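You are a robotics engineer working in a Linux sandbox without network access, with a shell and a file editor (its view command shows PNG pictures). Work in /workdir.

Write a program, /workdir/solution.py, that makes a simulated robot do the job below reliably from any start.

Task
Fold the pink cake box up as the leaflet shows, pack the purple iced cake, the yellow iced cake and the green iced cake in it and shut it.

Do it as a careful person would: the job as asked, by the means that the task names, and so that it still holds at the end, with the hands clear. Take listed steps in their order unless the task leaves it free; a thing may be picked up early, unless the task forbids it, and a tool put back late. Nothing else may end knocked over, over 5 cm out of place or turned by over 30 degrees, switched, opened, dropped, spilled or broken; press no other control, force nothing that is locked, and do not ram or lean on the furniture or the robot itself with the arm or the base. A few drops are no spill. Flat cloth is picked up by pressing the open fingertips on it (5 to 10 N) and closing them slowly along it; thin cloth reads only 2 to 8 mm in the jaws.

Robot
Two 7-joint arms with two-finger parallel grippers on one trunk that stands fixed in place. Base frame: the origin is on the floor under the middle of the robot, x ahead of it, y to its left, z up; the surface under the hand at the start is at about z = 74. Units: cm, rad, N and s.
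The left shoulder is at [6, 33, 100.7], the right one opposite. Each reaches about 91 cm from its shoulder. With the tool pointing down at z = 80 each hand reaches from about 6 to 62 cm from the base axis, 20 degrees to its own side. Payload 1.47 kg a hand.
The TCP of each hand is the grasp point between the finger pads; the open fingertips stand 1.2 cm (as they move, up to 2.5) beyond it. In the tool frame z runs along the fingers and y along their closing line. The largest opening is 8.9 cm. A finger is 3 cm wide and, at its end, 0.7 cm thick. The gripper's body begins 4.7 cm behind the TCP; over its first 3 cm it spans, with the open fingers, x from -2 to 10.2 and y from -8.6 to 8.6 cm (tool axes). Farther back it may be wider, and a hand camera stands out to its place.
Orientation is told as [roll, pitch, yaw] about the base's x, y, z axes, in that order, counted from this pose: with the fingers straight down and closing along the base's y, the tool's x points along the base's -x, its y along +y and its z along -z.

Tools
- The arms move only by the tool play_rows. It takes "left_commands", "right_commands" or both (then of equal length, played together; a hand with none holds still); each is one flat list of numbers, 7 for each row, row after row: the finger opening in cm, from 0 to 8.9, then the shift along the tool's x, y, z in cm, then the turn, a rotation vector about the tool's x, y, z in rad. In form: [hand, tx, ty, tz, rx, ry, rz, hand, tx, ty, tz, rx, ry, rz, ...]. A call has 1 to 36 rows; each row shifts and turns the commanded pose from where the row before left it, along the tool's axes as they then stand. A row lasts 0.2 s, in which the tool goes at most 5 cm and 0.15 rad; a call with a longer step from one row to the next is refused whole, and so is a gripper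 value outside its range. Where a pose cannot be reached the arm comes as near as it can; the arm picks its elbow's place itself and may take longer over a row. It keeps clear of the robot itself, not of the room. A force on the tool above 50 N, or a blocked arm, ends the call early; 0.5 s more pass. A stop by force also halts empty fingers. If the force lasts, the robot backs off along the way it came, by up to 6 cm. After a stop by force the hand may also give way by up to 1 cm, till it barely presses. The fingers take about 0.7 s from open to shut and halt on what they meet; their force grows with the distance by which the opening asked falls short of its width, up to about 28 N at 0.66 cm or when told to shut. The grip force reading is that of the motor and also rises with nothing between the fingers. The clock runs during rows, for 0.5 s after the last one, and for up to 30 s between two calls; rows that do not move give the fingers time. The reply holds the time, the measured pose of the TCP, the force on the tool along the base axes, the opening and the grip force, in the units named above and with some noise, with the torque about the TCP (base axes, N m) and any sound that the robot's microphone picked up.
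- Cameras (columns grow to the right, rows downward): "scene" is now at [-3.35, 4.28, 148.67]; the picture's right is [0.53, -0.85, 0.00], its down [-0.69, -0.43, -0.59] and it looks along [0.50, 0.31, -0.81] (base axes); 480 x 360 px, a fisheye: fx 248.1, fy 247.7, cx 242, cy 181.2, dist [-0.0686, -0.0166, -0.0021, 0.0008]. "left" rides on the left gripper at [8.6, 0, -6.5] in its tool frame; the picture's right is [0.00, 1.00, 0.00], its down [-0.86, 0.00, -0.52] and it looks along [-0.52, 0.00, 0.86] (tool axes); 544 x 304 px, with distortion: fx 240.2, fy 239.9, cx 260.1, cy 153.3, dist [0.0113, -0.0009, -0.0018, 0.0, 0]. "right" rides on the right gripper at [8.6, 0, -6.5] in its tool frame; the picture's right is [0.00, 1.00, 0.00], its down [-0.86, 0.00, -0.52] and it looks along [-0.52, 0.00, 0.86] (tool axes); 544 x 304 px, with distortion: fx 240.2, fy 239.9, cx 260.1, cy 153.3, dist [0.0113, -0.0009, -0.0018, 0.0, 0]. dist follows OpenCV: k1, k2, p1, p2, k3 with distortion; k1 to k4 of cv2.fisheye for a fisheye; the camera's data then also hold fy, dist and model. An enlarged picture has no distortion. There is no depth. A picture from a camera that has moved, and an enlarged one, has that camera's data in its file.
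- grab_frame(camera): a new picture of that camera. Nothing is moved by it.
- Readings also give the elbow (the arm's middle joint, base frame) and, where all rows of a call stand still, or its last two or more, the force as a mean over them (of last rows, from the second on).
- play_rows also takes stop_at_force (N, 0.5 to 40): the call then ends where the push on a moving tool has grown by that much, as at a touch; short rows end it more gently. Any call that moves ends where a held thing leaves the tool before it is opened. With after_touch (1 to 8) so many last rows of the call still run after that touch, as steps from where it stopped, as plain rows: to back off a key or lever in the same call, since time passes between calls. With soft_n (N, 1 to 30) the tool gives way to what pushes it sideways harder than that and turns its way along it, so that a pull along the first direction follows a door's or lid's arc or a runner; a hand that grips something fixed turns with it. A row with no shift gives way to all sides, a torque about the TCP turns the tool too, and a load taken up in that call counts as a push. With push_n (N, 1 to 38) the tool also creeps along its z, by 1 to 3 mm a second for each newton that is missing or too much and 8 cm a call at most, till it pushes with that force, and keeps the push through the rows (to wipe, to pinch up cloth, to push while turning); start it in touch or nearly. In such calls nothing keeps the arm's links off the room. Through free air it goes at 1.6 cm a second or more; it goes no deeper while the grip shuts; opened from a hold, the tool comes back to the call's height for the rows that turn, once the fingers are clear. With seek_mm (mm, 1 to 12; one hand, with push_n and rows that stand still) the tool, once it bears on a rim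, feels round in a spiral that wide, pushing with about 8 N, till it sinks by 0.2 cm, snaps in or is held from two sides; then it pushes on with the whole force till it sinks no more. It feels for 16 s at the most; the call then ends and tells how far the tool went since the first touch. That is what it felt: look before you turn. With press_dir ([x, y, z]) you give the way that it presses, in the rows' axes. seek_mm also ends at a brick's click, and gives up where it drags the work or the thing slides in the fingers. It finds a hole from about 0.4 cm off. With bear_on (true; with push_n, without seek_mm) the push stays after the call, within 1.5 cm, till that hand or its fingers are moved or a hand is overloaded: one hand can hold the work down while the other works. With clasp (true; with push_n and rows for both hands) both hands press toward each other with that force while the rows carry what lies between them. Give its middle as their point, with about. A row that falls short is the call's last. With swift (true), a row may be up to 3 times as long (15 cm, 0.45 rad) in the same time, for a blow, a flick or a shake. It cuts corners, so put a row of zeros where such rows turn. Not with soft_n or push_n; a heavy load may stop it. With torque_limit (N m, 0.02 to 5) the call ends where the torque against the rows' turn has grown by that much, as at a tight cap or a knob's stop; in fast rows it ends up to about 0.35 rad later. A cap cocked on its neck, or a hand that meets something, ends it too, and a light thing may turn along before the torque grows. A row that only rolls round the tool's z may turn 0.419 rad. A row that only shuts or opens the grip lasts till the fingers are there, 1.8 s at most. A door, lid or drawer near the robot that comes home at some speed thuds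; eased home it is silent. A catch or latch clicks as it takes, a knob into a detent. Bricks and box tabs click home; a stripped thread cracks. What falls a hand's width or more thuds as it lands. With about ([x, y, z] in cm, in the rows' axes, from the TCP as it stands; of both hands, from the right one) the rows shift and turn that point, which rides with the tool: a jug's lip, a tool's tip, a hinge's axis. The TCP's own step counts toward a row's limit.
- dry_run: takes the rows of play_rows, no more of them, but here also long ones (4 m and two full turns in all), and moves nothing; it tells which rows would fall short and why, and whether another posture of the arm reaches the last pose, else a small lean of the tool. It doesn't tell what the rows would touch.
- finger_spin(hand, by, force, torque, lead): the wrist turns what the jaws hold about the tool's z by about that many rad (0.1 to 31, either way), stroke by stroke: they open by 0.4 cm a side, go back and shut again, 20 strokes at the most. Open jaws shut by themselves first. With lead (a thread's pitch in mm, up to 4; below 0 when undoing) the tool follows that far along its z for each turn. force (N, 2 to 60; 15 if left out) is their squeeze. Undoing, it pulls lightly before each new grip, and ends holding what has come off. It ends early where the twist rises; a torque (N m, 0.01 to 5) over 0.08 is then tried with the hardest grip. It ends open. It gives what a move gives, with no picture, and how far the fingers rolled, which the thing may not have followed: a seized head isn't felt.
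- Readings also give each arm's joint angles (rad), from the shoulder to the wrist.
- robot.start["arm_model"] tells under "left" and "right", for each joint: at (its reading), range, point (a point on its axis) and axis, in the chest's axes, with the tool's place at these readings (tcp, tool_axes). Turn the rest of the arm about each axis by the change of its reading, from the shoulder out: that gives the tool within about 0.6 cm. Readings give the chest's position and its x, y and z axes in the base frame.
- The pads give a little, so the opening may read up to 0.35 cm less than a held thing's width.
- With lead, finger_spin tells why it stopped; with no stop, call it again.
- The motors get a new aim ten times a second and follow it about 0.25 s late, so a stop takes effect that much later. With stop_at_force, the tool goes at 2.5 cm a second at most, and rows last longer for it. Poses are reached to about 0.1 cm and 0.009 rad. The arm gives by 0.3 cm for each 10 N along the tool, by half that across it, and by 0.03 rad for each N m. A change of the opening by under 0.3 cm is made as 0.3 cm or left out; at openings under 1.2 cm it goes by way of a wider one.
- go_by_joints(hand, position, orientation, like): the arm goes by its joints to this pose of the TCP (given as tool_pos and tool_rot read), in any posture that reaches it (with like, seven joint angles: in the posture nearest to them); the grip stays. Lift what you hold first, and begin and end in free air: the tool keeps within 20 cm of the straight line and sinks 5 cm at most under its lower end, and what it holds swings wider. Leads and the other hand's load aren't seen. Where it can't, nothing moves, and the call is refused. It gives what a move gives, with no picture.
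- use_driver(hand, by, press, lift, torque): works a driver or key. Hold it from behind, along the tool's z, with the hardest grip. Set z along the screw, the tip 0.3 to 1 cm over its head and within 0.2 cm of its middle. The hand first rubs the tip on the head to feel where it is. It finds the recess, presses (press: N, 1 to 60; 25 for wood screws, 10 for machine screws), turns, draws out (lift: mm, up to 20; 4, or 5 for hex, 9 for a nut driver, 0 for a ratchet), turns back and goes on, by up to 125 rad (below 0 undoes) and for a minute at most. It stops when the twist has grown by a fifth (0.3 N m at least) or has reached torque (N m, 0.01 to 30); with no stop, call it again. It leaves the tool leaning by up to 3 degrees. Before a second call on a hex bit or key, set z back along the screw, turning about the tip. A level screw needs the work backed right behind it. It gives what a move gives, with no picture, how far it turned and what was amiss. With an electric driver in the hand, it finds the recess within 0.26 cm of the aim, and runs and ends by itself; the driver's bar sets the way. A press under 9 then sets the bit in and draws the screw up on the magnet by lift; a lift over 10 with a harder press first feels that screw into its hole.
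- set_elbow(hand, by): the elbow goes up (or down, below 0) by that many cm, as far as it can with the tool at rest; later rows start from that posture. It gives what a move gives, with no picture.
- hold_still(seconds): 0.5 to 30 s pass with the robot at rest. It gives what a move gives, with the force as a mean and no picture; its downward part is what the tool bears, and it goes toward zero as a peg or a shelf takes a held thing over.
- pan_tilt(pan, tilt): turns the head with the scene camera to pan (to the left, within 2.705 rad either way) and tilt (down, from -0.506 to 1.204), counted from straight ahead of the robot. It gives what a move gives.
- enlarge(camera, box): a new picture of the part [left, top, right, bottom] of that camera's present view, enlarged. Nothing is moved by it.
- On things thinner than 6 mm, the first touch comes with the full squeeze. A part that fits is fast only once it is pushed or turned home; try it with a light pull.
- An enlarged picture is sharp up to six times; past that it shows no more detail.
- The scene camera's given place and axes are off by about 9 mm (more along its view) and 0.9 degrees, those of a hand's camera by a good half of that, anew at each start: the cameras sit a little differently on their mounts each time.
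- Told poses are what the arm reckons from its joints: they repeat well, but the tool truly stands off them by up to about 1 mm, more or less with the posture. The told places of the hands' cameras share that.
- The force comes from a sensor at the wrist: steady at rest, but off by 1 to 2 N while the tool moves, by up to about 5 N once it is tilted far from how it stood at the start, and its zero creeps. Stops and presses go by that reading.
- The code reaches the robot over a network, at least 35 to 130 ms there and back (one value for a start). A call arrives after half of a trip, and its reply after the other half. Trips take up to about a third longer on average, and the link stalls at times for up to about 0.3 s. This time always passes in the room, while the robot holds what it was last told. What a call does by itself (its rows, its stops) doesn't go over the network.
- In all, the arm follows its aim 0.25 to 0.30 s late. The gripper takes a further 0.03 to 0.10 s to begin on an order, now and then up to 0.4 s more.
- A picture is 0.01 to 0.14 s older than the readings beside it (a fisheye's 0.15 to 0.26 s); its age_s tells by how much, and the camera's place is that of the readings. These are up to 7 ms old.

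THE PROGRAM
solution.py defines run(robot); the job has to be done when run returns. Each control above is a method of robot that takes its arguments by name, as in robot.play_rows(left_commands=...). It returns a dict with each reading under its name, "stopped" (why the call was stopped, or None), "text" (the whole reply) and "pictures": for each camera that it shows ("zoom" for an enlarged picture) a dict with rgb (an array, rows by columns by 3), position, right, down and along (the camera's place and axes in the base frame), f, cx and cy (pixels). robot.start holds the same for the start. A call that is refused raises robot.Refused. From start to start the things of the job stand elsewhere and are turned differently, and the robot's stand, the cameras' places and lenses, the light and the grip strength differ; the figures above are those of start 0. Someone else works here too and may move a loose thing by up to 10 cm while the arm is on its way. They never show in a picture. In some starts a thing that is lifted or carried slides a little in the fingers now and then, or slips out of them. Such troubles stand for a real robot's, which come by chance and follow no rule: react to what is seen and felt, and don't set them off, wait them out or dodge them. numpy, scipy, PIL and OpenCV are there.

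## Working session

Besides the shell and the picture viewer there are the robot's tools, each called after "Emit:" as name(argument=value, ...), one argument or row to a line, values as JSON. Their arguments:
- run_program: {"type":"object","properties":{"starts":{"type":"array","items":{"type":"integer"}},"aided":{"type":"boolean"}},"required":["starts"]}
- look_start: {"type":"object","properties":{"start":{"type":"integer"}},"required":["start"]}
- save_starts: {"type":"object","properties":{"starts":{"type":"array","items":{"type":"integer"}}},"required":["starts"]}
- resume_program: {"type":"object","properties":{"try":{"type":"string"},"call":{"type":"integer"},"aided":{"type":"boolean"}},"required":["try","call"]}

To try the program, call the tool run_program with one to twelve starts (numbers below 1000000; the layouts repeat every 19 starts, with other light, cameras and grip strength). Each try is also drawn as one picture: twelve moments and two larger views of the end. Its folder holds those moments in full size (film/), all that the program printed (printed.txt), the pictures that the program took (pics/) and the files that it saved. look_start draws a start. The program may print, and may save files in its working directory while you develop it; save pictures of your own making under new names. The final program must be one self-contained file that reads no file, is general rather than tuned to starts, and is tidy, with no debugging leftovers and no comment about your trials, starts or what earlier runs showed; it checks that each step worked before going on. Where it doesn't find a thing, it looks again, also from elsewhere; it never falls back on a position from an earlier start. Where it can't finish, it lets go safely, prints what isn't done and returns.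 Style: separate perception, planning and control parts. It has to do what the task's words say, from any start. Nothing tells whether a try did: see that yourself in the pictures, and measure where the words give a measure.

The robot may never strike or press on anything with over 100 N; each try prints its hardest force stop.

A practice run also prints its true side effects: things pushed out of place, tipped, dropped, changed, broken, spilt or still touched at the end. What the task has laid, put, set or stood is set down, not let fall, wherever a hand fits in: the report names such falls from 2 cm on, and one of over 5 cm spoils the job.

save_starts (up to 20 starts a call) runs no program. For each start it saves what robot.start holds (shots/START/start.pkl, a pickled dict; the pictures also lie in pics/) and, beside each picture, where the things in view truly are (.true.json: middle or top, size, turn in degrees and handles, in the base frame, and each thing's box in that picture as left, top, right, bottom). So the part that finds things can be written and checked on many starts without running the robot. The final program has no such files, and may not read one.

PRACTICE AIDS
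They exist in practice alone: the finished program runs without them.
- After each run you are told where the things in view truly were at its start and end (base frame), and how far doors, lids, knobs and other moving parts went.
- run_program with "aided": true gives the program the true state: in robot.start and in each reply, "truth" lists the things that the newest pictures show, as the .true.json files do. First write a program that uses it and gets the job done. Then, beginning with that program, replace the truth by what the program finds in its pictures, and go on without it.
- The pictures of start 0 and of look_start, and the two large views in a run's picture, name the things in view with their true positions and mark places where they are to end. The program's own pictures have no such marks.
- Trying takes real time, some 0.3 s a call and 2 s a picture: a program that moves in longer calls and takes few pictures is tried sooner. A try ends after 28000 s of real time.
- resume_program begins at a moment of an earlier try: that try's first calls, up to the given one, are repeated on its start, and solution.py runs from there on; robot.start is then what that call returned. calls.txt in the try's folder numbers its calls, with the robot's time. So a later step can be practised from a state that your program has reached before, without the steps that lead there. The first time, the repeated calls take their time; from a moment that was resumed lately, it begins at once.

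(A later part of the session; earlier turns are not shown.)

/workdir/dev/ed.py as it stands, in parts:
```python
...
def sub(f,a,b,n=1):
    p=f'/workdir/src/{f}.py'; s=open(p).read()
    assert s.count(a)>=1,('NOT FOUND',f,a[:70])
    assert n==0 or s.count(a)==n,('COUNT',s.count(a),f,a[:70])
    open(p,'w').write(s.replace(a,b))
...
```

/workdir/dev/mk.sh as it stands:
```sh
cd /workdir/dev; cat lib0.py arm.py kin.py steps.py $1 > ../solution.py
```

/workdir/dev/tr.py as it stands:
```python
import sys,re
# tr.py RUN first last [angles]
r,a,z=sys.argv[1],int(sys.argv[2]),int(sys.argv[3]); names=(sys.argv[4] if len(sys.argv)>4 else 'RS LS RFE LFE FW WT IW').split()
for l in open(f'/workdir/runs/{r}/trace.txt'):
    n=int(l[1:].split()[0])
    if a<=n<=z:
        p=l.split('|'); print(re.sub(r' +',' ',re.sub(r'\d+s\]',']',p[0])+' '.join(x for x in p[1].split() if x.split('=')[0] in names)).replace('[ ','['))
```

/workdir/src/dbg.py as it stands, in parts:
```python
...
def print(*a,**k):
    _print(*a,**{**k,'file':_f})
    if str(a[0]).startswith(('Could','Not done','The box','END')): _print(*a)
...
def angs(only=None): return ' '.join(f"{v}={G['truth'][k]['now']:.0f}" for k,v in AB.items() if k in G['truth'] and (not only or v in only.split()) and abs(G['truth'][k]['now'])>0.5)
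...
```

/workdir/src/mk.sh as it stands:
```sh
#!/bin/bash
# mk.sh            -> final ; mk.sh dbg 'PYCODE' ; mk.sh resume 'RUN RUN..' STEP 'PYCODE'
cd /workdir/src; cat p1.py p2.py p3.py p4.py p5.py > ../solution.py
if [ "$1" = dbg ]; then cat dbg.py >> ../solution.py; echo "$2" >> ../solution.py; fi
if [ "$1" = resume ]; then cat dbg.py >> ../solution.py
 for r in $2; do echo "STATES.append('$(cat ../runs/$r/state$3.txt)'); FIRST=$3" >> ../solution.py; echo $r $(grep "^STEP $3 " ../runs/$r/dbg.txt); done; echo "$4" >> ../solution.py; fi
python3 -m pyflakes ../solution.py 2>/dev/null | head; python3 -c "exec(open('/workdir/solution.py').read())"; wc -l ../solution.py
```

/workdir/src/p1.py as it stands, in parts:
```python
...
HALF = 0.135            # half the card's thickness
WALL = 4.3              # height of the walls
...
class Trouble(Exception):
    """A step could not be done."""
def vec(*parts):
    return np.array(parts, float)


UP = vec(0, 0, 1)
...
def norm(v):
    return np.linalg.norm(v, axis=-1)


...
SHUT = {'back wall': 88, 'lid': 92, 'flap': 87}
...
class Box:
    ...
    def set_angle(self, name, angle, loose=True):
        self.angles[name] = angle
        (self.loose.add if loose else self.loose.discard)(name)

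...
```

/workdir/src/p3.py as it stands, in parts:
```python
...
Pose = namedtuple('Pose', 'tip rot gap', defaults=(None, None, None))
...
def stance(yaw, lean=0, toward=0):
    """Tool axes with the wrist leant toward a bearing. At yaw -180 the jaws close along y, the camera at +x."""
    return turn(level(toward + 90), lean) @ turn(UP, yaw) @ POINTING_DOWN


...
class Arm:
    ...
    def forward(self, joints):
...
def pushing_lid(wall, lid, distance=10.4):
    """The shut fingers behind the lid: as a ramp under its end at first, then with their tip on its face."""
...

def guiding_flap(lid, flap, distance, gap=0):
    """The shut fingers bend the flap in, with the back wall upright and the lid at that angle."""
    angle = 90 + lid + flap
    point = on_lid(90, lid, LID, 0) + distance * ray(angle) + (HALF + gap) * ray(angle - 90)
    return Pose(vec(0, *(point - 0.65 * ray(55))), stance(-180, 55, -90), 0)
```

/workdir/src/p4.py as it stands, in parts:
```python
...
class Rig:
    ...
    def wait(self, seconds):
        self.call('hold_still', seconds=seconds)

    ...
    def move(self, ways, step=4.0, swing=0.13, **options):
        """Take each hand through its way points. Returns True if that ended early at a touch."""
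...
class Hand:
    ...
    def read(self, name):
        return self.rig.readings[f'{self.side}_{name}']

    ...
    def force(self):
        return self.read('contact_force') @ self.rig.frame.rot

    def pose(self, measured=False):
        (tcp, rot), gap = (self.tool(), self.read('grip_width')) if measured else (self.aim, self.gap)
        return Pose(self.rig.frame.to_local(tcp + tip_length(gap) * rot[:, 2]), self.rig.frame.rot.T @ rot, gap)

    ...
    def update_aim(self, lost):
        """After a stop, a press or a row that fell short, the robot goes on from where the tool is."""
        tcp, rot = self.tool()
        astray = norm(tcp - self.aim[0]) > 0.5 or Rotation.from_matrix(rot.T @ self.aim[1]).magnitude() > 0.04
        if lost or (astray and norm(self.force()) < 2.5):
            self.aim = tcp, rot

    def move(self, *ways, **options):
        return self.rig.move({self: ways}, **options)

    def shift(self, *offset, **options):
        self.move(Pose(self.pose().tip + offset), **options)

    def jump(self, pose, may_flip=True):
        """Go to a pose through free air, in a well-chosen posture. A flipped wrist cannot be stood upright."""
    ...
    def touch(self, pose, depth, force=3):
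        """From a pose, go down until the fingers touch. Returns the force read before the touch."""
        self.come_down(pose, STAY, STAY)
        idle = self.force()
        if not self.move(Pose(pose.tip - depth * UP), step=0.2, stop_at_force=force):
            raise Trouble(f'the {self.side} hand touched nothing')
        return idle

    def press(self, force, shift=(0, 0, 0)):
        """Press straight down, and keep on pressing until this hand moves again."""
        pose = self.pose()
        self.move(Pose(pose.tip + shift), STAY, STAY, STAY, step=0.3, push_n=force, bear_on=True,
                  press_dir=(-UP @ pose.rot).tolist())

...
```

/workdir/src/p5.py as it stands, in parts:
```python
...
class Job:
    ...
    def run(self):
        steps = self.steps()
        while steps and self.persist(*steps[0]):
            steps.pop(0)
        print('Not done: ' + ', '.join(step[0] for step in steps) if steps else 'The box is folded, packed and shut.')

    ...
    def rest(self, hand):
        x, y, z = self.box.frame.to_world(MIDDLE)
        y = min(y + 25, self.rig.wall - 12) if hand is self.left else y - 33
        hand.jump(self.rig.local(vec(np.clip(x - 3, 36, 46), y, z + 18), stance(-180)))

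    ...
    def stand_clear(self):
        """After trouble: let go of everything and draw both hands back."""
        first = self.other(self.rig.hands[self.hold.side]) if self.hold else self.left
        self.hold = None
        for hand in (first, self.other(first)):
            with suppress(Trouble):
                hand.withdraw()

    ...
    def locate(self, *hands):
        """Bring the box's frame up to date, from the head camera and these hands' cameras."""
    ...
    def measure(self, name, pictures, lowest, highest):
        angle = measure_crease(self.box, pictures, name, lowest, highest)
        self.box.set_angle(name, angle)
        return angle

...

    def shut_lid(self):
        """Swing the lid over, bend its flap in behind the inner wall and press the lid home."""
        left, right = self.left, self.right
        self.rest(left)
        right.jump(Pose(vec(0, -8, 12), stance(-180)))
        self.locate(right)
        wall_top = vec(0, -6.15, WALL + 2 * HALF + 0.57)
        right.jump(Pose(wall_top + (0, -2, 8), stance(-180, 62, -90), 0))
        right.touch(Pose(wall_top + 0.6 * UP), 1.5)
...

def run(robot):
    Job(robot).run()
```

```bash
cd /workdir && python3 dev/tr.py 064_start31 640 700 'RS LS BW LID LW RW FL RBE LBE'; sed -n 154,166p runs/064_start31/dbg.txt | cut -c1-200; for s in 19 20 21 22; do echo; echo $s; n=$(grep "^STEP 17" runs/064_start$s/dbg.txt | sed 's/.*\[\([0-9]*\) .*/\1/'); python3 dev/tr.py 064_start$s $((n+12)) 9999 'RS LS BW LID LW RW FL' | grep " l "; done
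```

```text
[640 ] r 7 [4.79 -16.03 11.95] d [-0.01 -0.03 -0.05] g 6.95 0.1 F [-0.36 -0.82 -0.2 ] RS=90 LS=91 RBE=86 LBE=87 BW=46 LID=6 LW=91 RW=92 FL=66
[641 ] l 1 [-4.24 30.37 18. ] d [0.02 0.05 0. ] g 7.03 0.0 F [-0.72 0.46 -0.5 ] RS=90 LS=91 RBE=86 LBE=87 BW=46 LID=6 LW=91 RW=92 FL=66
[646 ] r 3 [-0.11 -8.04 12.01] d [-0.03 -0.03 0.01] g 0.0 23.0 F [-0.27 -0.61 -0.1 ] RS=90 LS=91 RBE=86 LBE=87 BW=46 LID=6 LW=91 RW=92 FL=66
[648 ] r 18 [0. -6.1 5.76] d [0. 0.05 0.02] g 0.0 23.1 F [-0.46 -0.72 -0.3 ] RS=90 LS=91 RBE=86 LBE=87 BW=46 LID=6 LW=91 RW=92 FL=66
[649 ] r 8 [0.01 -6.13 5.1 ] d [0.01 0.02 0.86] g 0.0 22.9 F [-0.26 -0.81 0.2 ] RS=90 LS=91 RBE=86 LBE=87 BW=46 LID=6 LW=91 RW=92 FL=66
[650 ] r 4 [0.03 -6.05 5.01] d [0.02 0.08 0.21] g 0.0 22.7 F [-1.8 -1.99 8.7 ] RS=90 LS=91 RBE=86 LBE=87 BW=46 LID=6 LW=91 RW=92 FL=66
[651 ] l 35 [-0.08 0.41 8.52] d [-0.08 -0.05 0.16] g 0.0 22.4 F [0.44 1.32 2. ] RS=90 LS=91 RBE=90 LBE=87 BW=91 LID=57 LW=91 RW=92 FL=66
[652 ] r 12 [0.04 -9.61 5.79] d [0.01 -0.07 -0.32] g 0.0 22.6 F [-0.37 -0.52 -0.3 ] RS=90 LS=91 RBE=90 LBE=87 BW=91 LID=57 LW=91 RW=92 FL=66
[653 ] r 5 [0.04 -7.08 10.08] d [0.04 0.04 0.07] g 0.0 22.6 F [-0.47 -0.62 -0.4 ] RS=90 LS=91 RBE=90 LBE=90 BW=91 LID=57 LW=91 RW=92 FL=66
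[654 ] r 8 [-0.02 -5.03 7.72] d [-0.02 -0.03 -0.01] g 0.0 22.4 F [-0.76 -2.94 -0.8 ] RS=90 LS=91 RBE=90 LBE=90 BW=90 LID=57 LW=91 RW=92 FL=105
[655 ] l 8 [-0.03 -0.29 6.78] d [-0.03 0.02 0.24] g 0.0 22.6 F [-0.62 2.37 3.7 ] RS=90 LS=91 RBE=90 LBE=90 BW=90 LID=72 LW=91 RW=92 FL=103
[655 ] r 8 [-0.1 -5.66 5.35] d [-0.1 -0.02 -0.02] g 0.0 23.0 F [-0.75 -3.04 -1.2 ] RS=90 LS=91 RBE=90 LBE=90 BW=90 LID=72 LW=91 RW=92 FL=103
[656 ] r 7 [-0.11 -11.63 11.36] d [-0.11 0. -0.01] g 0.0 22.7 F [-0.27 -0.51 -0.3 ] RS=90 LS=91 RBE=90 LBE=90 BW=90 LID=73 LW=91 RW=92 FL=94
[657 ] l 2 [-0. -0.41 6.63] d [-0. -0. 0.56] g 0.0 22.6 F [-2.95 2.96 10.9 ] RS=90 LS=91 RBE=90 LBE=90 BW=91 LID=73 LW=91 RW=92 FL=94
[658 ] l 2 [0.01 -0.42 6.59] d [0.01 0.06 0.98] g 0.0 22.6 F [-7.39 5.74 21.4 ] RS=90 LS=91 RBE=90 LBE=90 BW=91 LID=73 LW=91 RW=92 FL=94
[659 ] l 6 [-0.09 -0.5 9.72] d [-0.09 -0.03 0.11] g 0.0 22.6 F [-0.94 0.75 0.1 ] RS=90 LS=91 RBE=89 LBE=89 BW=86 LID=59 LW=91 RW=92 FL=66
[660 ] l 3 [-0.13 3.14 18.22] d [-0.04 0.1 -0.03] g 0.0 22.9 F [0.16 0.81 0.1 ] RS=90 LS=91 RBE=89 LBE=87 BW=50 LID=40 LW=91 RW=92 FL=66
[661 ] r 7 [-0.08 -11.67 15.34] d [-0.08 -0.03 -0.03] g 0.0 23.0 F [-0.56 -0.73 -0.3 ] RS=90 LS=91 RBE=89 LBE=87 BW=50 LID=40 LW=91 RW=92 FL=66
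[662 ] r 3 [-0.06 -15.85 23.26] d [0.03 -0.08 0.04] g 0.0 22.3 F [-0.37 -0.62 -0.2 ] RS=90 LS=91 RBE=87 LBE=87 BW=50 LID=40 LW=91 RW=92 FL=66
[669 ] r 18 [-0.05 -6.13 5.68] d [-0.05 0.02 -0.06] g 0.0 22.8 F [-0.66 -0.74 -0.1 ] RS=90 LS=91 RBE=87 LBE=87 BW=50 LID=40 LW=91 RW=92 FL=66
[670 ] r 8 [0.06 -6.1 5.1 ] d [0.06 0.05 0.86] g 0.0 22.6 F [-0.74 -1.14 0.9 ] RS=90 LS=91 RBE=87 LBE=87 BW=50 LID=40 LW=91 RW=92 FL=66
[671 ] r 4 [0.07 -6.07 5.01] d [0.02 0.03 0.21] g 0.0 22.9 F [-1.81 -1.7 8.7 ] RS=90 LS=91 RBE=87 LBE=87 BW=50 LID=40 LW=91 RW=92 FL=66
[672 ] l 35 [0.08 0.43 8.28] d [0.08 -0.02 -0.08] g 0.0 22.4 F [-0.24 0.69 1.1 ] RS=90 LS=91 RBE=89 LBE=87 BW=83 LID=68 LW=91 RW=92 FL=66
[673 ] r 12 [-0.01 -9.63 5.78] d [-0.08 -0.06 -0.33] g 0.0 23.1 F [-0.65 -0.94 -0.2 ] RS=90 LS=91 RBE=89 LBE=87 BW=84 LID=67 LW=91 RW=92 FL=66
[674 ] r 5 [0.04 -7.06 10.06] d [0.04 0.06 0.05] g 0.0 23.0 F [-0.47 -0.53 -0.5 ] RS=90 LS=91 RBE=89 LBE=89 BW=84 LID=66 LW=91 RW=92 FL=66
[675 ] r 8 [-0.02 -5.03 7.7 ] d [-0.02 -0.03 -0.04] g 0.0 23.0 F [-0.44 -3.13 -0.4 ] RS=90 LS=91 RBE=89 LBE=89 BW=83 LID=67 LW=91 RW=92 FL=95
[676 ] l 8 [0.1 -0.19 6.73] d [0.1 0.12 0.2 ] g 0.0 22.4 F [-3.07 3.24 7.7 ] RS=90 LS=91 RBE=89 LBE=89 BW=85 LID=79 LW=90 RW=92 FL=88
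[676 ] r 8 [0.01 -5.64 5.35] d [0.01 -0. -0.01] g 0.0 22.5 F [0.24 -2.59 -0.3 ] RS=90 LS=91 RBE=89 LBE=89 BW=85 LID=79 LW=90 RW=92 FL=88
[677 ] r 7 [-0.05 -11.54 11.39] d [-0.05 0.1 0.03] g 0.0 22.7 F [-0.37 -0.52 -0.4 ] RS=90 LS=91 RBE=89 LBE=89 BW=85 LID=79 LW=90 RW=92 FL=88
[678 ] l 2 [0.12 -0.24 6.66] d [0.12 0.17 0.58] g 0.0 22.5 F [-4.86 4.85 16.7 ] RS=90 LS=91 RBE=89 LBE=89 BW=85 LID=79 LW=90 RW=92 FL=88
[679 ] l 7 [0.07 -0.3 10.01] d [0.07 0.11 -0.07] g 0.0 22.9 F [-0.24 0.79 0.2 ] RS=90 LS=91 RBE=89 LBE=89 BW=81 LID=63 LW=90 RW=92 FL=66
[680 ] l 3 [0.03 3.17 18.53] d [-0.04 -0.06 -0.03] g 0.0 22.8 F [-0.05 1. 0. ] RS=90 LS=91 RBE=87 LBE=89 BW=51 LID=45 LW=90 RW=92 FL=66
[681 ] r 7 [0.04 -11.63 15.26] d [0.04 0.01 -0.1 ] g 0.0 22.2 F [-0.67 -0.54 -0.2 ] RS=90 LS=91 RBE=87 LBE=89 BW=51 LID=45 LW=90 RW=92 FL=66
[682 ] r 3 [-0.03 -15.77 23.17] d [-0.06 -0.04 0.04] g 0.0 22.7 F [-0.58 -0.43 0. ] RS=90 LS=91 RBE=87 LBE=87 BW=51 LID=45 LW=90 RW=92 FL=66
[689 ] r 18 [0.03 -6.08 5.66] d [0.03 0.07 -0.08] g 0.0 23.1 F [-0.46 -0.63 -0.4 ] RS=90 LS=91 RBE=87 LBE=87 BW=51 LID=45 LW=90 RW=92 FL=66
[690 ] r 8 [0.07 -6.1 5.1 ] d [0.07 0.05 0.86] g 0.0 22.4 F [-0.64 -1.14 1.2 ] RS=90 LS=91 RBE=87 LBE=87 BW=51 LID=45 LW=90 RW=92 FL=66
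[691 ] r 4 [0.08 -6.04 5.01] d [0.01 0.06 0.21] g 0.0 22.7 F [-2.07 -2.42 7.6 ] RS=90 LS=91 RBE=87 LBE=87 BW=51 LID=45 LW=90 RW=92 FL=66
[692 ] l 35 [0.67 1.28 10.77] d [0.67 0.82 2.41] g 0.0 22.5 F [-1.08 1.44 0.5 ] RS=90 LS=91 RBE=88 LBE=87 BW=73 LID=60 LW=89 RW=90 FL=66
[693 ] l 7 [0.59 1.37 14.78] d [-0.08 0.1 0.01] g 0.0 22.6 F [-0.62 0.37 0. ] RS=90 LS=91 RBE=88 LBE=87 BW=73 LID=55 LW=89 RW=90 FL=66
[694 ] l 3 [0.63 4.9 23.23] d [0.06 -0.07 -0.03] g 0.0 22.5 F [-0.83 0.45 0.3 ] RS=90 LS=91 RBE=87 LBE=87 BW=73 LID=45 LW=89 RW=90 FL=66
[695 ] r 6 [0.39 -6.39 9.05] d [0.3 -0.35 0.04] g 0.0 22.6 F [-0.45 -0.93 0. ] RS=90 LS=91 RBE=87 LBE=87 BW=73 LID=45 LW=89 RW=90 FL=66
[696 ] r 3 [0.36 -10.81 16.31] d [0.01 0. -0.07] g 0.0 22.5 F [-0.46 -0.73 -0.2 ] RS=90 LS=91 RBE=87 LBE=87 BW=73 LID=45 LW=89 RW=90 FL=66
STEP 17 [640 1069s] shut the lid real 1312 cpu 62
    fit [645 1073s] rs 0.87/318 at [41.7   8.3  74.01] -2.8 err [0.  0.1] -0.8
Could not shut the lid: the lid jams
    fit [667 1118s] rs 0.86/290 at [41.81  8.21 74.01] -3.0 err [0.01 0.11] -1.0
Could not shut the lid: the lid jams
    fit [687 1162s] rs 0.84/283 at [41.85  8.39 74.01] -3.3 err [-0.05  0.09] -0.3
    STOP [692 1180s] stopped in row 35 (left hand): the force on the tool passed its limit at 56 N (the readings are from after the stop); the commanded pose is now the measured one
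Could not shut the lid: stopped in row 35 (left hand): the force on the tool passed its limit at 56 N (the readings are from after the stop); the commanded pose is now the measured one
    fit [701 1192s] rs 0.84/281 at [42.25  7.82 74.01] -4.4 err [-0.05  0.02] -0.4
    fit [701 1192s] rs 0.84/282 at [42.25  7.82 74.01] -4.4 err [-0.05  0.02] -0.4
    STOP [706 1210s] stopped in row 35 (left hand): the force on the tool passed its limit at 55 N (the readings are from after the stop); the commanded pose is now the measured one
Could not shut the lid: stopped in row 35 (left hand): the force on the tool passed its limit at 55 N (the readings are from after the stop); the commanded pose is now the measured one
   = RS=90 LS=91 RFE=90 LFE=90 RBE=87 LBE=87 FW=89 WT=82 IW=97 BW=73 LID=45 LW=88 RW=89 FL=66

19
[662 ] l 1 [0.07 0.51 8.41] d [0.07 0.06 0.05] g 0.0 21.0 F [-0.38 -0.16 1. ] RS=90 LS=91 BW=91 LID=59 LW=91 RW=94 FL=66
[666 ] l 8 [0.07 -0.23 6.69] d [0.07 0.08 0.16] g 0.0 21.0 F [-0.03 1.51 3. ] RS=90 LS=91 BW=90 LID=74 LW=91 RW=94 FL=102
[668 ] l 2 [0.03 -0.35 6.08] d [0.03 0.05 0. ] g 0.0 21.0 F [-0.49 -0.08 1.6 ] RS=90 LS=91 BW=90 LID=80 LW=91 RW=94 FL=96
[669 ] l 2 [0.03 -0.38 5.61] d [0.03 0.09 -0. ] g 0.0 20.8 F [-0.72 0.09 0. ] RS=90 LS=91 BW=89 LID=85 LW=91 RW=94 FL=93
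[670 ] l 2 [0.04 -0.49 5.17] d [0.04 0.01 0.02] g 0.0 21.2 F [0.33 0.46 0.7 ] RS=90 LS=91 BW=89 LID=89 LW=91 RW=94 FL=90
[671 ] l 1 [0.02 -0.47 4.81] d [0.02 0.04 0.01] g 0.0 20.0 F [-0.28 -0.14 1.3 ] RS=90 LS=91 BW=89 LID=93 LW=91 RW=94 FL=87
[673 ] l 9 [-0.01 2.51 12.72] d [-0.01 0.02 -0.08] g 0.0 20.8 F [-0.17 -0.23 -0.8 ] RS=90 LS=91 BW=87 LID=94 LW=91 RW=94 FL=86

20
[634 ] l 8 [0.02 -0.22 6.53] d [0.02 0.08 -0. ] g 0.0 23.3 F [-2.82 2.88 3.9 ] RS=91 LS=91 BW=90 LID=76 LW=91 RW=94 FL=97
[636 ] l 2 [-0.01 -0.35 6. ] d [-0.01 0.05 -0.08] g 0.0 22.7 F [0.23 1.09 2.2 ] RS=91 LS=91 BW=90 LID=81 LW=91 RW=94 FL=96
[637 ] l 2 [-0.03 -0.42 5.55] d [-0.03 0.05 -0.06] g 0.0 22.7 F [-1.27 1.24 1.2 ] RS=91 LS=91 BW=90 LID=85 LW=91 RW=94 FL=94
[638 ] l 2 [-0.01 -0.52 5.1 ] d [-0.01 -0.02 -0.05] g 0.0 22.9 F [-1.38 0.74 1.8 ] RS=91 LS=91 BW=90 LID=89 LW=91 RW=94 FL=91
[639 ] l 1 [0.01 -0.46 4.64] d [0.01 0.05 -0.16] g 0.0 23.1 F [-0.78 0.62 0.9 ] RS=91 LS=91 BW=89 LID=94 LW=91 RW=94 FL=86
[641 ] l 9 [-0.05 2.51 12.62] d [-0.05 0.02 -0.18] g 0.0 23.0 F [-1.1 -0.07 -0.1 ] RS=91 LS=91 BW=87 LID=95 LW=91 RW=94 FL=84

21
[633 ] l 8 [-0. -0.18 6.66] d [-0. 0.13 0.12] g 0.0 21.3 F [-0.38 1.79 4. ] RS=91 LS=91 BW=90 LID=75 LW=92 RW=94 FL=97
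[635 ] l 2 [-0.02 -0.31 6.1 ] d [-0.02 0.1 0.02] g 0.0 21.2 F [-0.01 0.3 2.8 ] RS=91 LS=91 BW=90 LID=80 LW=92 RW=94 FL=96
[636 ] l 2 [0.02 -0.4 5.62] d [0.02 0.07 0. ] g 0.0 21.8 F [-0.44 0.88 1.5 ] RS=91 LS=91 BW=90 LID=85 LW=92 RW=94 FL=94
[637 ] l 2 [-0.04 -0.38 5.13] d [-0.04 0.13 -0.02] g 0.0 21.2 F [0.88 0.44 2. ] RS=91 LS=91 BW=89 LID=90 LW=92 RW=94 FL=90
[638 ] l 1 [-0.08 -0.43 4.79] d [-0.08 0.08 -0.01] g 0.0 21.6 F [0.3 0.11 2.4 ] RS=91 LS=91 BW=89 LID=93 LW=92 RW=94 FL=88
[640 ] l 9 [0.01 2.46 12.68] d [0.01 -0.03 -0.12] g 0.0 22.0 F [-0.1 -0.1 0.1] RS=91 LS=90 BW=87 LID=94 LW=92 RW=94 FL=86

22
[657 ] l 8 [0.11 -0.26 6.81] d [0.11 0.05 0.27] g 0.0 19.4 F [0.38 1.83 3.7 ] RS=91 LS=90 BW=89 LID=74 LW=92 RW=95 FL=101
[659 ] l 2 [0.07 -0.43 6.26] d [0.07 -0.03 0.18] g 0.0 19.2 F [0.81 1.36 1.9 ] RS=91 LS=90 BW=89 LID=80 LW=92 RW=95 FL=95
[660 ] l 2 [0.1 -0.5 5.7] d [0.1 -0.03 0.08] g 0.0 19.8 F [-0.08 1.2 1.4 ] RS=91 LS=90 BW=89 LID=85 LW=92 RW=95 FL=93
[661 ] l 2 [0.09 -0.5 5.3 ] d [0.09 0.01 0.15] g 0.0 19.8 F [0.59 0.14 1.2 ] RS=91 LS=90 BW=88 LID=89 LW=92 RW=95 FL=90
[662 ] l 1 [0.11 -0.56 4.89] d [0.11 -0.05 0.09] g 0.0 19.1 F [0.6 0.04 0.4 ] RS=91 LS=90 BW=88 LID=93 LW=92 RW=95 FL=86
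[664 ] l 9 [0.07 2.48 12.84] d [0.07 -0.01 0.04] g 0.0 19.0 F [0.49 0.13 -0.4 ] RS=91 LS=90 BW=87 LID=94 LW=92 RW=95 FL=86
```

View /workdir/runs/064_start31/film.png

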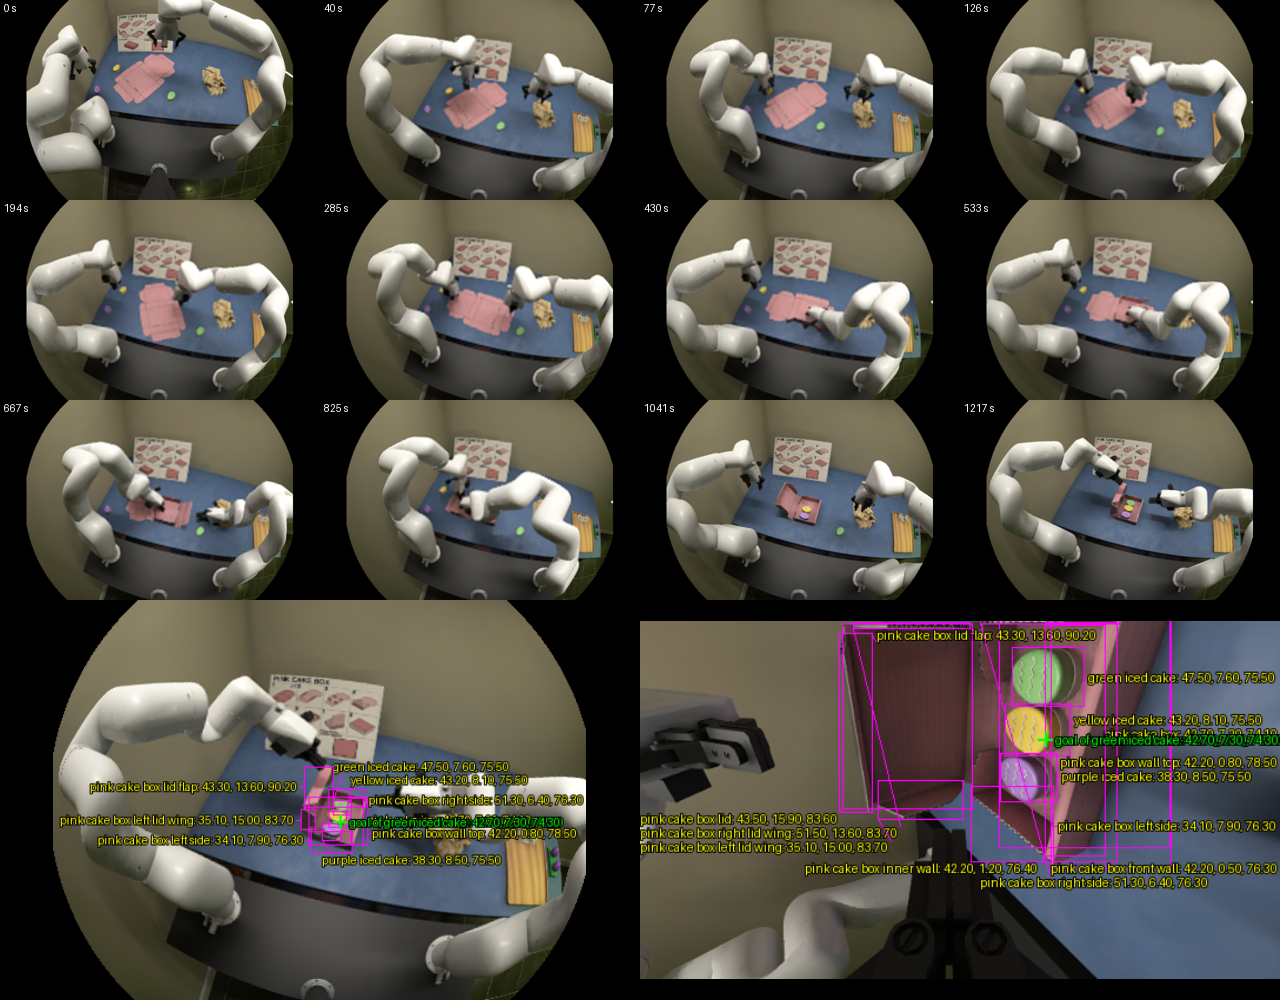

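```bash
cd /workdir && cat dev/ed.py && python3 - <<'EOF'
exec(open('/workdir/dev/ed.py').read())
s=open('/workdir/src/p5.py').read()
a=s.index("    def shut_lid(self):"); z=s.index("def run(robot):")
new='''    def swing_lid(self):
        """With the tray held down by its front wall, push the lid over until its flap hangs above that wall."""
        left, right = self.left, self.right
        self.rest(left)
        right.jump(Pose(vec(0, -8, 12), stance(-180)))
        self.locate(right)
        wall_top = vec(0, -6.15, WALL + 2 * HALF + 0.57)
        right.jump(Pose(wall_top + (0, -2, 8), stance(-180, 62, -90), 0))
        right.touch(Pose(wall_top + 0.6 * UP), 1.5)
        right.press(8, -0.3 * UP)
        stroke = swinging_lid(bent=self.box.angles['lid'] > 20)
        self.box.set_angle('lid', 40)
        left.move(Pose(vec(0, 26, 18), gap=0), Pose(vec(0, 23, 13), stance(-180, 30, 90)), step=1.5)
        if left.move(*stroke, step=1.5, stop_at_force=18):
            raise Trouble('the lid catches')
        tip = right.pose().tip
        right.move(Pose(tip + (0, 0, 0.6)), Pose(tip + (0, -0.5, 1.1)), Pose(tip + (0, -3.5, 1.1)), step=0.4)
        right.update_aim(True)

    def tuck_flap(self, deeper):
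        """Guide the flap in behind the inner wall while the lid comes down, and press the lid home.
        Returns whether that went without a jam."""
        left, right = self.left, self.right
        right.move(guiding_flap(60, 60, 2.4, 1.2), step=1)
        right.move(*[guiding_flap(60, *at) for at in ((62, 2.9), (80, 2.7), (95, 2.5), (108, 2.4, -deeper))], step=0.6)
        stages = [*np.linspace((60, 108, 2.4, -deeper), (77, 118, 1.3, -deeper), 8), (79, 113, 0.95), (81, 106, 0.6)]
        self.rig.move({left: [pushing_lid(90, stage[0], 6.7) for stage in stages],
                       right: [guiding_flap(*stage) for stage in stages]})
        tip = right.pose().tip
        right.move(Pose(tip + (0, -3, 1)), Pose(tip + (0, -6, 6)), step=1.5)
        for lid in (85, 89, 92):
            if norm(left.force()) > 12:
                break
            left.move(pushing_lid(90, lid, 6.7), step=0.4)
        else:
            return True
        left.move(pushing_lid(90, 60, 6.7), step=0.6)
        return False

    def shut_lid(self):
        left, right = self.left, self.right
        self.swing_lid()
        if not any(self.tuck_flap(deeper) for deeper in (0, 0.3, 0.5)):
            raise Trouble('the lid jams')
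        self.rig.wait(3)
        left.shift(0, 3, 8, step=1)
        self.rest(left)
        right.jump(Pose(vec(0, -14, 16), stance(-180)))
        self.rig.wait(3)
        for name, angle in SHUT.items():
            self.box.set_angle(name, angle)
        angle = self.measure('lid', self.locate(right), 30, 100)
        if angle < 84:
            raise Trouble(f'it stands at {angle:.0f} degrees')
        self.rest(right)


'''
open('/workdir/src/p5.py','w').write(s[:a]+new+s[z:])
sub('p3','''def guiding_flap(lid''','''def swinging_lid(bent):
    """The stroke that stands the back wall up and then takes the lid to 60 degrees. A lid that has been bent
    before gives way sooner than the wall does, so it is pushed near its hinge and drawn forward."""
    if bent:
        stages = [(45, 25, 3.2), (65, 35, 2), (90, 45, 1.5), (90, 52, 2), (90, 58, 3), (90, 60, 6.7)]
    else:
        stages = [(38, 5), *[(wall, wall / 8) for wall in range(45, 91, 5)],
                  *[(90, lid, np.interp(lid, (15, 60), (10.4, 6.7))) for lid in range(15, 61, 5)]]
    return [pushing_lid(*stage) for stage in stages]


def guiding_flap(lid''')
EOF
cat > /tmp/x3.py <<'EOF'
def twice(job):
    # first attempt is abandoned after the lid has been right down, then the general retry runs
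    job.swing_lid()
    for lid in (64,68,72): job.left.move(pushing_lid(90,lid,6.7),step=0.4)
    job.rig.wait(3); job.stand_clear(); print('   =',angs())
    job.run()
EOF
src/mk.sh resume '064_start31' 17 'TRIES=3; VERBOSE=False; KEEP=False'
```

```text
import sys
def sub(f,a,b,n=1):
    p=f'/workdir/src/{f}.py'; s=open(p).read()
    assert s.count(a)>=1,('NOT FOUND',f,a[:70])
    assert n==0 or s.count(a)==n,('COUNT',s.count(a),f,a[:70])
    open(p,'w').write(s.replace(a,b))
def between(f,a,z,b):
    p=f'/workdir/src/{f}.py'; s=open(p).read(); i=s.index(a); j=s.index(z,i+1) if z else len(s)
    open(p,'w').write(s[:i]+b+s[j:])
064_start31 STEP 17 [640 1069s] shut the lid real 1312 cpu 62
1812 ../solution.py
```

Emit:
resume_program(
  try="064_start31",
  call=640,
  aided=true,
)

```text
start 31: the program ran to its end; ended at 1133 s after 29 calls; force stops 0; side effects: none; picture: runs/065_start31/film.png
truly, at the start (base frame, cm): pink cake box middle [42.9, 19.6, 74.1], turned -128.0 degrees; purple iced cake middle [32.0, 46.2, 75.2], turned 37.0 degrees; pink cake box inside top [43.0, 19.4, 74.3], turned -128.0 degrees; yellow iced cake middle [50.1, 37.5, 75.2], turned -14.0 degrees; green iced cake middle [33.0, -1.6, 75.2], turned 155.0 degrees; pink cake box right back ear middle [43.0, 5.7, 74.1], turned to 0.0 degrees (shut 90.0, open 0.0); pink cake box inner wall middle [32.1, 28.1, 74.1], turned to 0.0 degrees (shut 90.0, open 0.0); pink cake box right lid wing middle [50.4, 1.1, 74.1], turned to 0.0 degrees (shut 90.0, open 0.0); pink cake box left front ear middle [42.5, 33.6, 74.1], turned to -0.0 degrees (shut 90.0, open 0.0); pink cake box wall top middle [34.0, 26.6, 74.1], turned to -0.0 degrees (shut 90.0, open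 0.0); pink cake box back wall middle [49.8, 14.1, 74.1], turned to -0.0 degrees (shut 90.0, open 0.0); pink cake box lid middle [56.3, 8.9, 74.1], turned to -0.0 degrees (shut 90.0, open 0.0); pink cake box front wall middle [35.9, 25.0, 74.1], turned to -0.0 degrees (shut 90.0, open 0.0); pink cake box right side middle [36.1, 11.1, 74.1], turned to 0.0 degrees (shut 90.0, open 0.0); pink cake box lid flap middle [62.4, 4.0, 74.1], turned to 0.0 degrees (shut 90.0, open 0.0); pink cake box left side middle [49.6, 28.0, 74.1], turned to 0.0 degrees (shut 90.0, open 0.0)
truly, at the end (base frame, cm): pink cake box middle [41.8, 8.3, 74.1], turned -2.0 degrees; purple iced cake middle [37.3, 9.2, 75.5], turned 87.0 degrees; pink cake box inside top [41.8, 8.4, 74.3], turned -2.0 degrees; yellow iced cake middle [42.2, 9.0, 75.5], turned 87.0 degrees; napkin middle [48.0, -29.4, 75.9], its own corners [[46.6, -32.1, 74.0], [37.5, -27.7, 74.1], [46.8, -20.9, 74.6], [60.9, -36.5, 74.1]], 24% lying open; pink cake box wall top middle [41.5, 1.9, 78.5], turned to 80.9 degrees (shut 90.0, open 0.0); pink cake box front wall middle [41.5, 1.6, 76.3], turned to 89.4 degrees (shut 90.0, open 0.0); pink cake box inner wall middle [41.5, 2.3, 76.4], turned to 98.0 degrees (shut 90.0, open 0.0); pink cake box lid flap middle [41.5, 2.7, 77.0], turned to 87.3 degrees (shut 90.0, open 0.0); pink cake box left front ear middle [35.6, 2.2, 76.3], turned to 89.6 degrees (shut 90.0, open 0.0); pink cake box right front ear middle [47.4, 1.7, 76.3], turned to 89.6 degrees (shut 90.0, open 0.0); pink cake box back wall middle [42.1, 15.0, 76.3], turned to 86.9 degrees (shut 90.0, open 0.0); pink cake box left back ear middle [35.9, 14.9, 76.3], turned to 89.4 degrees (shut 90.0, open 0.0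); pink cake box right back ear middle [48.2, 14.3, 76.3], turned to 89.3 degrees (shut 90.0, open 0.0); pink cake box lid middle [41.8, 9.0, 78.6], turned to 91.9 degrees (shut 90.0, open 0.0); pink cake box left lid wing middle [33.6, 9.0, 77.0], turned to 90.8 degrees (shut 90.0, open 0.0)
truly, parts that move: pink cake box right back ear turns from 90 (shut) to 0 (open) degrees: 0 at the start, -69.2 to 142 on the way, 89.3 at the end; pink cake box inner wall turns from 90 (shut) to 0 (open) degrees: 0 at the start, 0 to 110.1 on the way, 98 at the end; pink cake box right lid wing turns from 90 (shut) to 0 (open) degrees: 0 at the start, 0 to 155.8 on the way, 92.4 at the end; pink cake box left front ear turns from 90 (shut) to 0 (open) degrees: -0 at the start, -69.6 to 151 on the way, 89.6 at the end; pink cake box wall top turns from 90 (shut) to 0 (open) degrees: -0 at the start, -0.1 to 97.9 on the way, 80.9 at the end; pink cake box back wall turns from 90 (shut) to 0 (open) degrees: -0 at the start, -0.2 to 90.6 on the way, 86.9 at the end; pink cake box lid turns from 90 (shut) to 0 (open) degrees: -0 at the start, -0.2 to 91.9 on the way, 91.9 at the end; pink cake box front wall turns from 90 (shut) to 0 (open) degrees: -0 at the start, -0 to 91.1 on the way, 89.4 at the end
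The box is folded, packed and shut.
END [669 1133s] real 63
```

```bash
cd /workdir && python3 dev/tr.py 065_start31 650 700 'BW LID LW RW FL'; src/mk.sh resume '064_start31' 17 "$(cat /tmp/x3.py)
TRIES=3; VERBOSE=False; KEEP=False; EXTRA=twice"
```

```text
[650 ] r 4 [0.05 -6.06 5. ] d [-0. 0.09 0.21] g 0.0 23.3 F [-1.42 -1.67 8.1 ] BW=46 LID=6 LW=91 RW=92 FL=66
[651 ] l 10 [0.1 22.94 13.01] d [0.1 -0.06 0.01] g 0.0 22.4 F [-0.43 0.58 0. ] BW=46 LID=6 LW=91 RW=92 FL=66
[652 ] l 25 [-0.03 0.34 8.5 ] d [-0.03 -0.11 0.14] g 0.0 22.8 F [-0.55 0.97 2.4 ] BW=91 LID=57 LW=91 RW=92 FL=66
[653 ] r 12 [0.03 -9.64 5.83] d [-0.03 -0.08 -0.27] g 0.0 22.8 F [-0.46 -0.82 -0.5 ] BW=91 LID=57 LW=91 RW=92 FL=66
[654 ] r 5 [-0.05 -7.09 10.04] d [-0.05 0.03 0.03] g 0.0 22.5 F [-0.26 -0.81 -0.4 ] BW=91 LID=57 LW=91 RW=92 FL=66
[655 ] r 8 [-0.07 -5.04 7.69] d [-0.07 -0.04 -0.04] g 0.0 22.8 F [-1.15 -3.06 -0.4 ] BW=90 LID=57 LW=91 RW=92 FL=105
[656 ] l 10 [-0. -0.49 6.29] d [-0. -0.08 0.22] g 0.0 22.8 F [-1.31 2.14 3.4 ] BW=90 LID=78 LW=91 RW=92 FL=96
[656 ] r 10 [-0.04 -5.93 5.22] d [-0.04 -0. 0.01] g 0.0 22.3 F [0. -2.1 -0.7] BW=90 LID=78 LW=91 RW=92 FL=96
[657 ] r 7 [0. -11.89 11.23] d [0. 0.04 0.02] g 0.0 22.7 F [-0.47 -0.62 -0.3 ] BW=89 LID=79 LW=91 RW=92 FL=96
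[658 ] l 2 [0.01 -0.47 5.81] d [0.01 0.01 0.2 ] g 0.0 22.8 F [0.11 1.91 2.5 ] BW=88 LID=84 LW=91 RW=92 FL=93
[659 ] l 2 [-0.02 -0.52 5.24] d [-0.02 -0.01 0.1 ] g 0.0 23.2 F [0.07 0.6 1.4 ] BW=88 LID=88 LW=91 RW=92 FL=91
[660 ] l 1 [-0. -0.57 4.93] d [-0. -0.06 0.14] g 0.0 22.1 F [-0.26 1.19 1.1 ] BW=88 LID=92 LW=91 RW=92 FL=88
[662 ] l 9 [-0.1 2.5 12.81] d [-0.1 0.01 0.01] g 0.0 22.5 F [-0.63 0.57 -0.5 ] BW=87 LID=92 LW=91 RW=92 FL=87
064_start31 STEP 17 [640 1069s] shut the lid real 1312 cpu 62
1818 ../solution.py
```

Emit:
resume_program(
  try="064_start31",
  call=640,
  aided=true,
)

```text
start 31: the program ran to its end; ended at 1179 s after 49 calls; force stops 0; side effects: none; picture: runs/066_start31/film.png
truly, at the start (base frame, cm): pink cake box middle [42.9, 19.6, 74.1], turned -128.0 degrees; purple iced cake middle [32.0, 46.2, 75.2], turned 37.0 degrees; pink cake box inside top [43.0, 19.4, 74.3], turned -128.0 degrees; yellow iced cake middle [50.1, 37.5, 75.2], turned -14.0 degrees; green iced cake middle [33.0, -1.6, 75.2], turned 155.0 degrees; pink cake box right back ear middle [43.0, 5.7, 74.1], turned to 0.0 degrees (shut 90.0, open 0.0); pink cake box inner wall middle [32.1, 28.1, 74.1], turned to 0.0 degrees (shut 90.0, open 0.0); pink cake box right lid wing middle [50.4, 1.1, 74.1], turned to 0.0 degrees (shut 90.0, open 0.0); pink cake box left front ear middle [42.5, 33.6, 74.1], turned to -0.0 degrees (shut 90.0, open 0.0); pink cake box wall top middle [34.0, 26.6, 74.1], turned to -0.0 degrees (shut 90.0, open 0.0); pink cake box back wall middle [49.8, 14.1, 74.1], turned to -0.0 degrees (shut 90.0, open 0.0); pink cake box lid middle [56.3, 8.9, 74.1], turned to -0.0 degrees (shut 90.0, open 0.0); pink cake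 box front wall middle [35.9, 25.0, 74.1], turned to -0.0 degrees (shut 90.0, open 0.0); pink cake box right side middle [36.1, 11.1, 74.1], turned to 0.0 degrees (shut 90.0, open 0.0); pink cake box lid flap middle [62.4, 4.0, 74.1], turned to 0.0 degrees (shut 90.0, open 0.0); pink cake box left side middle [49.6, 28.0, 74.1], turned to 0.0 degrees (shut 90.0, open 0.0)
truly, at the end (base frame, cm): pink cake box middle [41.7, 8.0, 74.1], turned -2.0 degrees; pink cake box inside top [41.7, 8.2, 74.3], turned -2.0 degrees; napkin middle [48.0, -29.4, 75.9], its own corners [[46.6, -32.1, 74.0], [37.5, -27.7, 74.1], [46.8, -20.9, 74.6], [60.9, -36.5, 74.1]], 24% lying open; pink cake box wall top middle [41.5, 1.7, 78.5], turned to 81.0 degrees (shut 90.0, open 0.0); pink cake box front wall middle [41.5, 1.3, 76.3], turned to 89.4 degrees (shut 90.0, open 0.0); pink cake box inner wall middle [41.5, 2.1, 76.4], turned to 97.9 degrees (shut 90.0, open 0.0); pink cake box left front ear middle [35.6, 1.9, 76.3], turned to 89.6 degrees (shut 90.0, open 0.0); pink cake box lid flap middle [41.5, 2.5, 76.4], turned to 85.3 degrees (shut 90.0, open 0.0); pink cake box back wall middle [42.0, 14.8, 76.3], turned to 87.2 degrees (shut 90.0, open 0.0); pink cake box lid middle [41.8, 8.7, 78.3], turned to 94.2 degrees (shut 90.0, open 0.0); pink cake box left side middle [33.1, 8.4, 76.3], turned to 90.6 degrees (shut 90.0, open 0.0); pink cake box left lid wing middle [33.6, 8.8, 76.7], turned to 90.7 degrees (shut 90.0, open 0.0); pink cake box right side middle [50.4, 7.7, 76.3], turned to 90.1 degrees (shut 90.0, open 0.0); pink cake box right lid wing middle [49.9, 8.2, 76.7], turned to 92.2 degrees (shut 90.0, open 0.0); leaflet middle [78.4, 21.9, 87.3], turned -87.0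 degrees
truly, parts that move: pink cake box right back ear turns from 90 (shut) to 0 (open) degrees: 0 at the start, 0 to 90 on the way, 89.4 at the end; pink cake box inner wall turns from 90 (shut) to 0 (open) degrees: 0 at the start, 0 to 98.1 on the way, 97.9 at the end; pink cake box right lid wing turns from 90 (shut) to 0 (open) degrees: 0 at the start, 0 to 92.4 on the way, 92.2 at the end; pink cake box left front ear turns from 90 (shut) to 0 (open) degrees: -0 at the start, -0 to 89.8 on the way, 89.6 at the end; pink cake box wall top turns from 90 (shut) to 0 (open) degrees: -0 at the start, -0 to 81 on the way, 81 at the end; pink cake box back wall turns from 90 (shut) to 0 (open) degrees: -0 at the start, -0 to 90.6 on the way, 87.2 at the end; pink cake box lid turns from 90 (shut) to 0 (open) degrees: -0 at the start, -0 to 94.2 on the way, 94.2 at the end; pink cake box front wall turns from 90 (shut) to 0 (open) degrees: -0 at the start, -0 to 90.3 on the way, 89.4 at the end
The box is folded, packed and shut.
END [689 1179s] real 102
```

```bash
cd /workdir && python3 dev/tr.py 066_start31 655 700 'BW LID LW RW FL'; grep -n "crease\|=" runs/065_start31/dbg.txt runs/066_start31/dbg.txt | cut -c1-200
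```

```text
[655 ] l 2 [-0.05 -0.04 7.7 ] d [-0.05 -0.07 0.17] g 0.0 23.1 F [-1.08 1.55 1. ] BW=91 LID=64 LW=91 RW=92 FL=66
[656 ] l 2 [-0.01 -0.19 7.26] d [-0.01 -0.05 0.17] g 0.0 22.9 F [-0.73 0.56 1.6 ] BW=91 LID=68 LW=91 RW=92 FL=66
[658 ] l 7 [-0.1 -0.16 11.23] d [-0.1 -0.02 0.14] g 0.0 22.8 F [-0.24 0.89 0.1 ] BW=83 LID=53 LW=91 RW=92 FL=66
[659 ] l 3 [-0.03 3.34 19.72] d [0.07 -0.05 -0.03] g 0.0 22.4 F [-0.01 0.3 0.1 ] BW=83 LID=37 LW=91 RW=92 FL=66
[660 ] r 7 [0. -9.54 9.74] d [0.01 0.03 -0.06] g 0.0 22.4 F [-0.46 -0.72 0. ] BW=83 LID=37 LW=91 RW=92 FL=66
[661 ] r 3 [-0.03 -14.09 17.06] d [-0.05 -0.13 -0.03] g 0.0 22.4 F [-0.77 -0.64 -0.1 ] BW=50 LID=37 LW=91 RW=92 FL=66
[668 ] r 18 [0.04 -6.11 5.78] d [0.04 0.04 0.04] g 0.0 22.7 F [-0.66 -0.83 0. ] BW=50 LID=37 LW=91 RW=92 FL=66
[669 ] r 8 [0.06 -6.1 5.11] d [0.06 0.05 0.87] g 0.0 23.1 F [-0.44 -1.12 0.4 ] BW=50 LID=37 LW=91 RW=92 FL=66
[670 ] r 4 [0.05 -6.05 5. ] d [-0.01 0.05 0.19] g 0.0 22.4 F [-2.1 -2.01 8.8 ] BW=50 LID=37 LW=91 RW=92 FL=66
[671 ] l 10 [0.11 23.06 13.04] d [0.11 0.06 0.04] g 0.0 22.7 F [-0.53 0.57 -0.2 ] BW=50 LID=37 LW=91 RW=92 FL=66
[672 ] l 20 [-0.06 0.51 8.34] d [-0.06 0.05 -0.02] g 0.0 22.8 F [-0.64 0.77 0.8 ] BW=91 LID=58 LW=91 RW=92 FL=66
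[673 ] r 12 [0.01 -9.55 5.81] d [-0.04 0. -0.29] g 0.0 22.5 F [-0.37 -0.62 -0.1 ] BW=90 LID=58 LW=91 RW=92 FL=66
[674 ] r 5 [0.06 -7.22 9.97] d [0.06 -0.1 -0.04] g 0.0 22.5 F [-0.56 -0.73 -0.6 ] BW=90 LID=58 LW=91 RW=92 FL=66
[675 ] r 8 [0.01 -5.16 7.71] d [0.01 -0.15 -0.02] g 0.0 22.9 F [0.05 -3. -0.5 ] BW=88 LID=60 LW=91 RW=92 FL=101
[676 ] l 10 [-0.03 -0.35 6.07] d [-0.03 0.05 -0.01] g 0.0 23.2 F [0.42 1.62 1.9 ] BW=88 LID=82 LW=91 RW=92 FL=93
[676 ] r 10 [-0.04 -5.95 5.19] d [-0.04 -0.02 -0.03] g 0.0 22.5 F [-0.46 -0.72 -0.2 ] BW=88 LID=82 LW=91 RW=92 FL=93
[677 ] r 7 [-0.04 -11.97 11.14] d [-0.04 -0.04 -0.08] g 0.0 22.1 F [-0.46 -0.72 -0.3 ] BW=88 LID=82 LW=91 RW=92 FL=93
[678 ] l 2 [-0.1 -0.38 5.59] d [-0.1 0.1 -0.03] g 0.0 23.0 F [-0.77 1.36 1.5 ] BW=87 LID=86 LW=91 RW=92 FL=91
[679 ] l 2 [-0.09 -0.45 5.13] d [-0.09 0.05 -0.02] g 0.0 22.3 F [-0.27 1.29 1.1 ] BW=87 LID=90 LW=91 RW=92 FL=89
[680 ] l 1 [-0.06 -0.43 4.74] d [-0.06 0.08 -0.06] g 0.0 22.4 F [-0.63 0.67 2. ] BW=87 LID=94 LW=91 RW=92 FL=85
[682 ] l 9 [-0.03 2.52 12.71] d [-0.03 0.03 -0.09] g 0.0 23.0 F [-0.63 0.67 -0.1 ] BW=87 LID=94 LW=91 RW=92 FL=85
runs/065_start31/dbg.txt:4:    crease lid 95.5 true 91.9
runs/065_start31/dbg.txt:5:   = RS=90 LS=91 RFE=90 LFE=90 RBE=89 LBE=89 FW=89 WT=81 IW=98 BW=87 LID=92 LW=91 RW=92 FL=87
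runs/066_start31/dbg.txt:2:   = RS=90 LS=91 RFE=90 LFE=90 RBE=87 LBE=87 FW=89 WT=81 IW=98 BW=50 LID=37 LW=91 RW=92 FL=66
runs/066_start31/dbg.txt:6:    crease lid 96.0 true 94.2
runs/066_start31/dbg.txt:7:   = RS=90 LS=91 RFE=90 LFE=90 RBE=89 LBE=89 FW=89 WT=81 IW=98 BW=87 LID=94 LW=91 RW=92 FL=85
```

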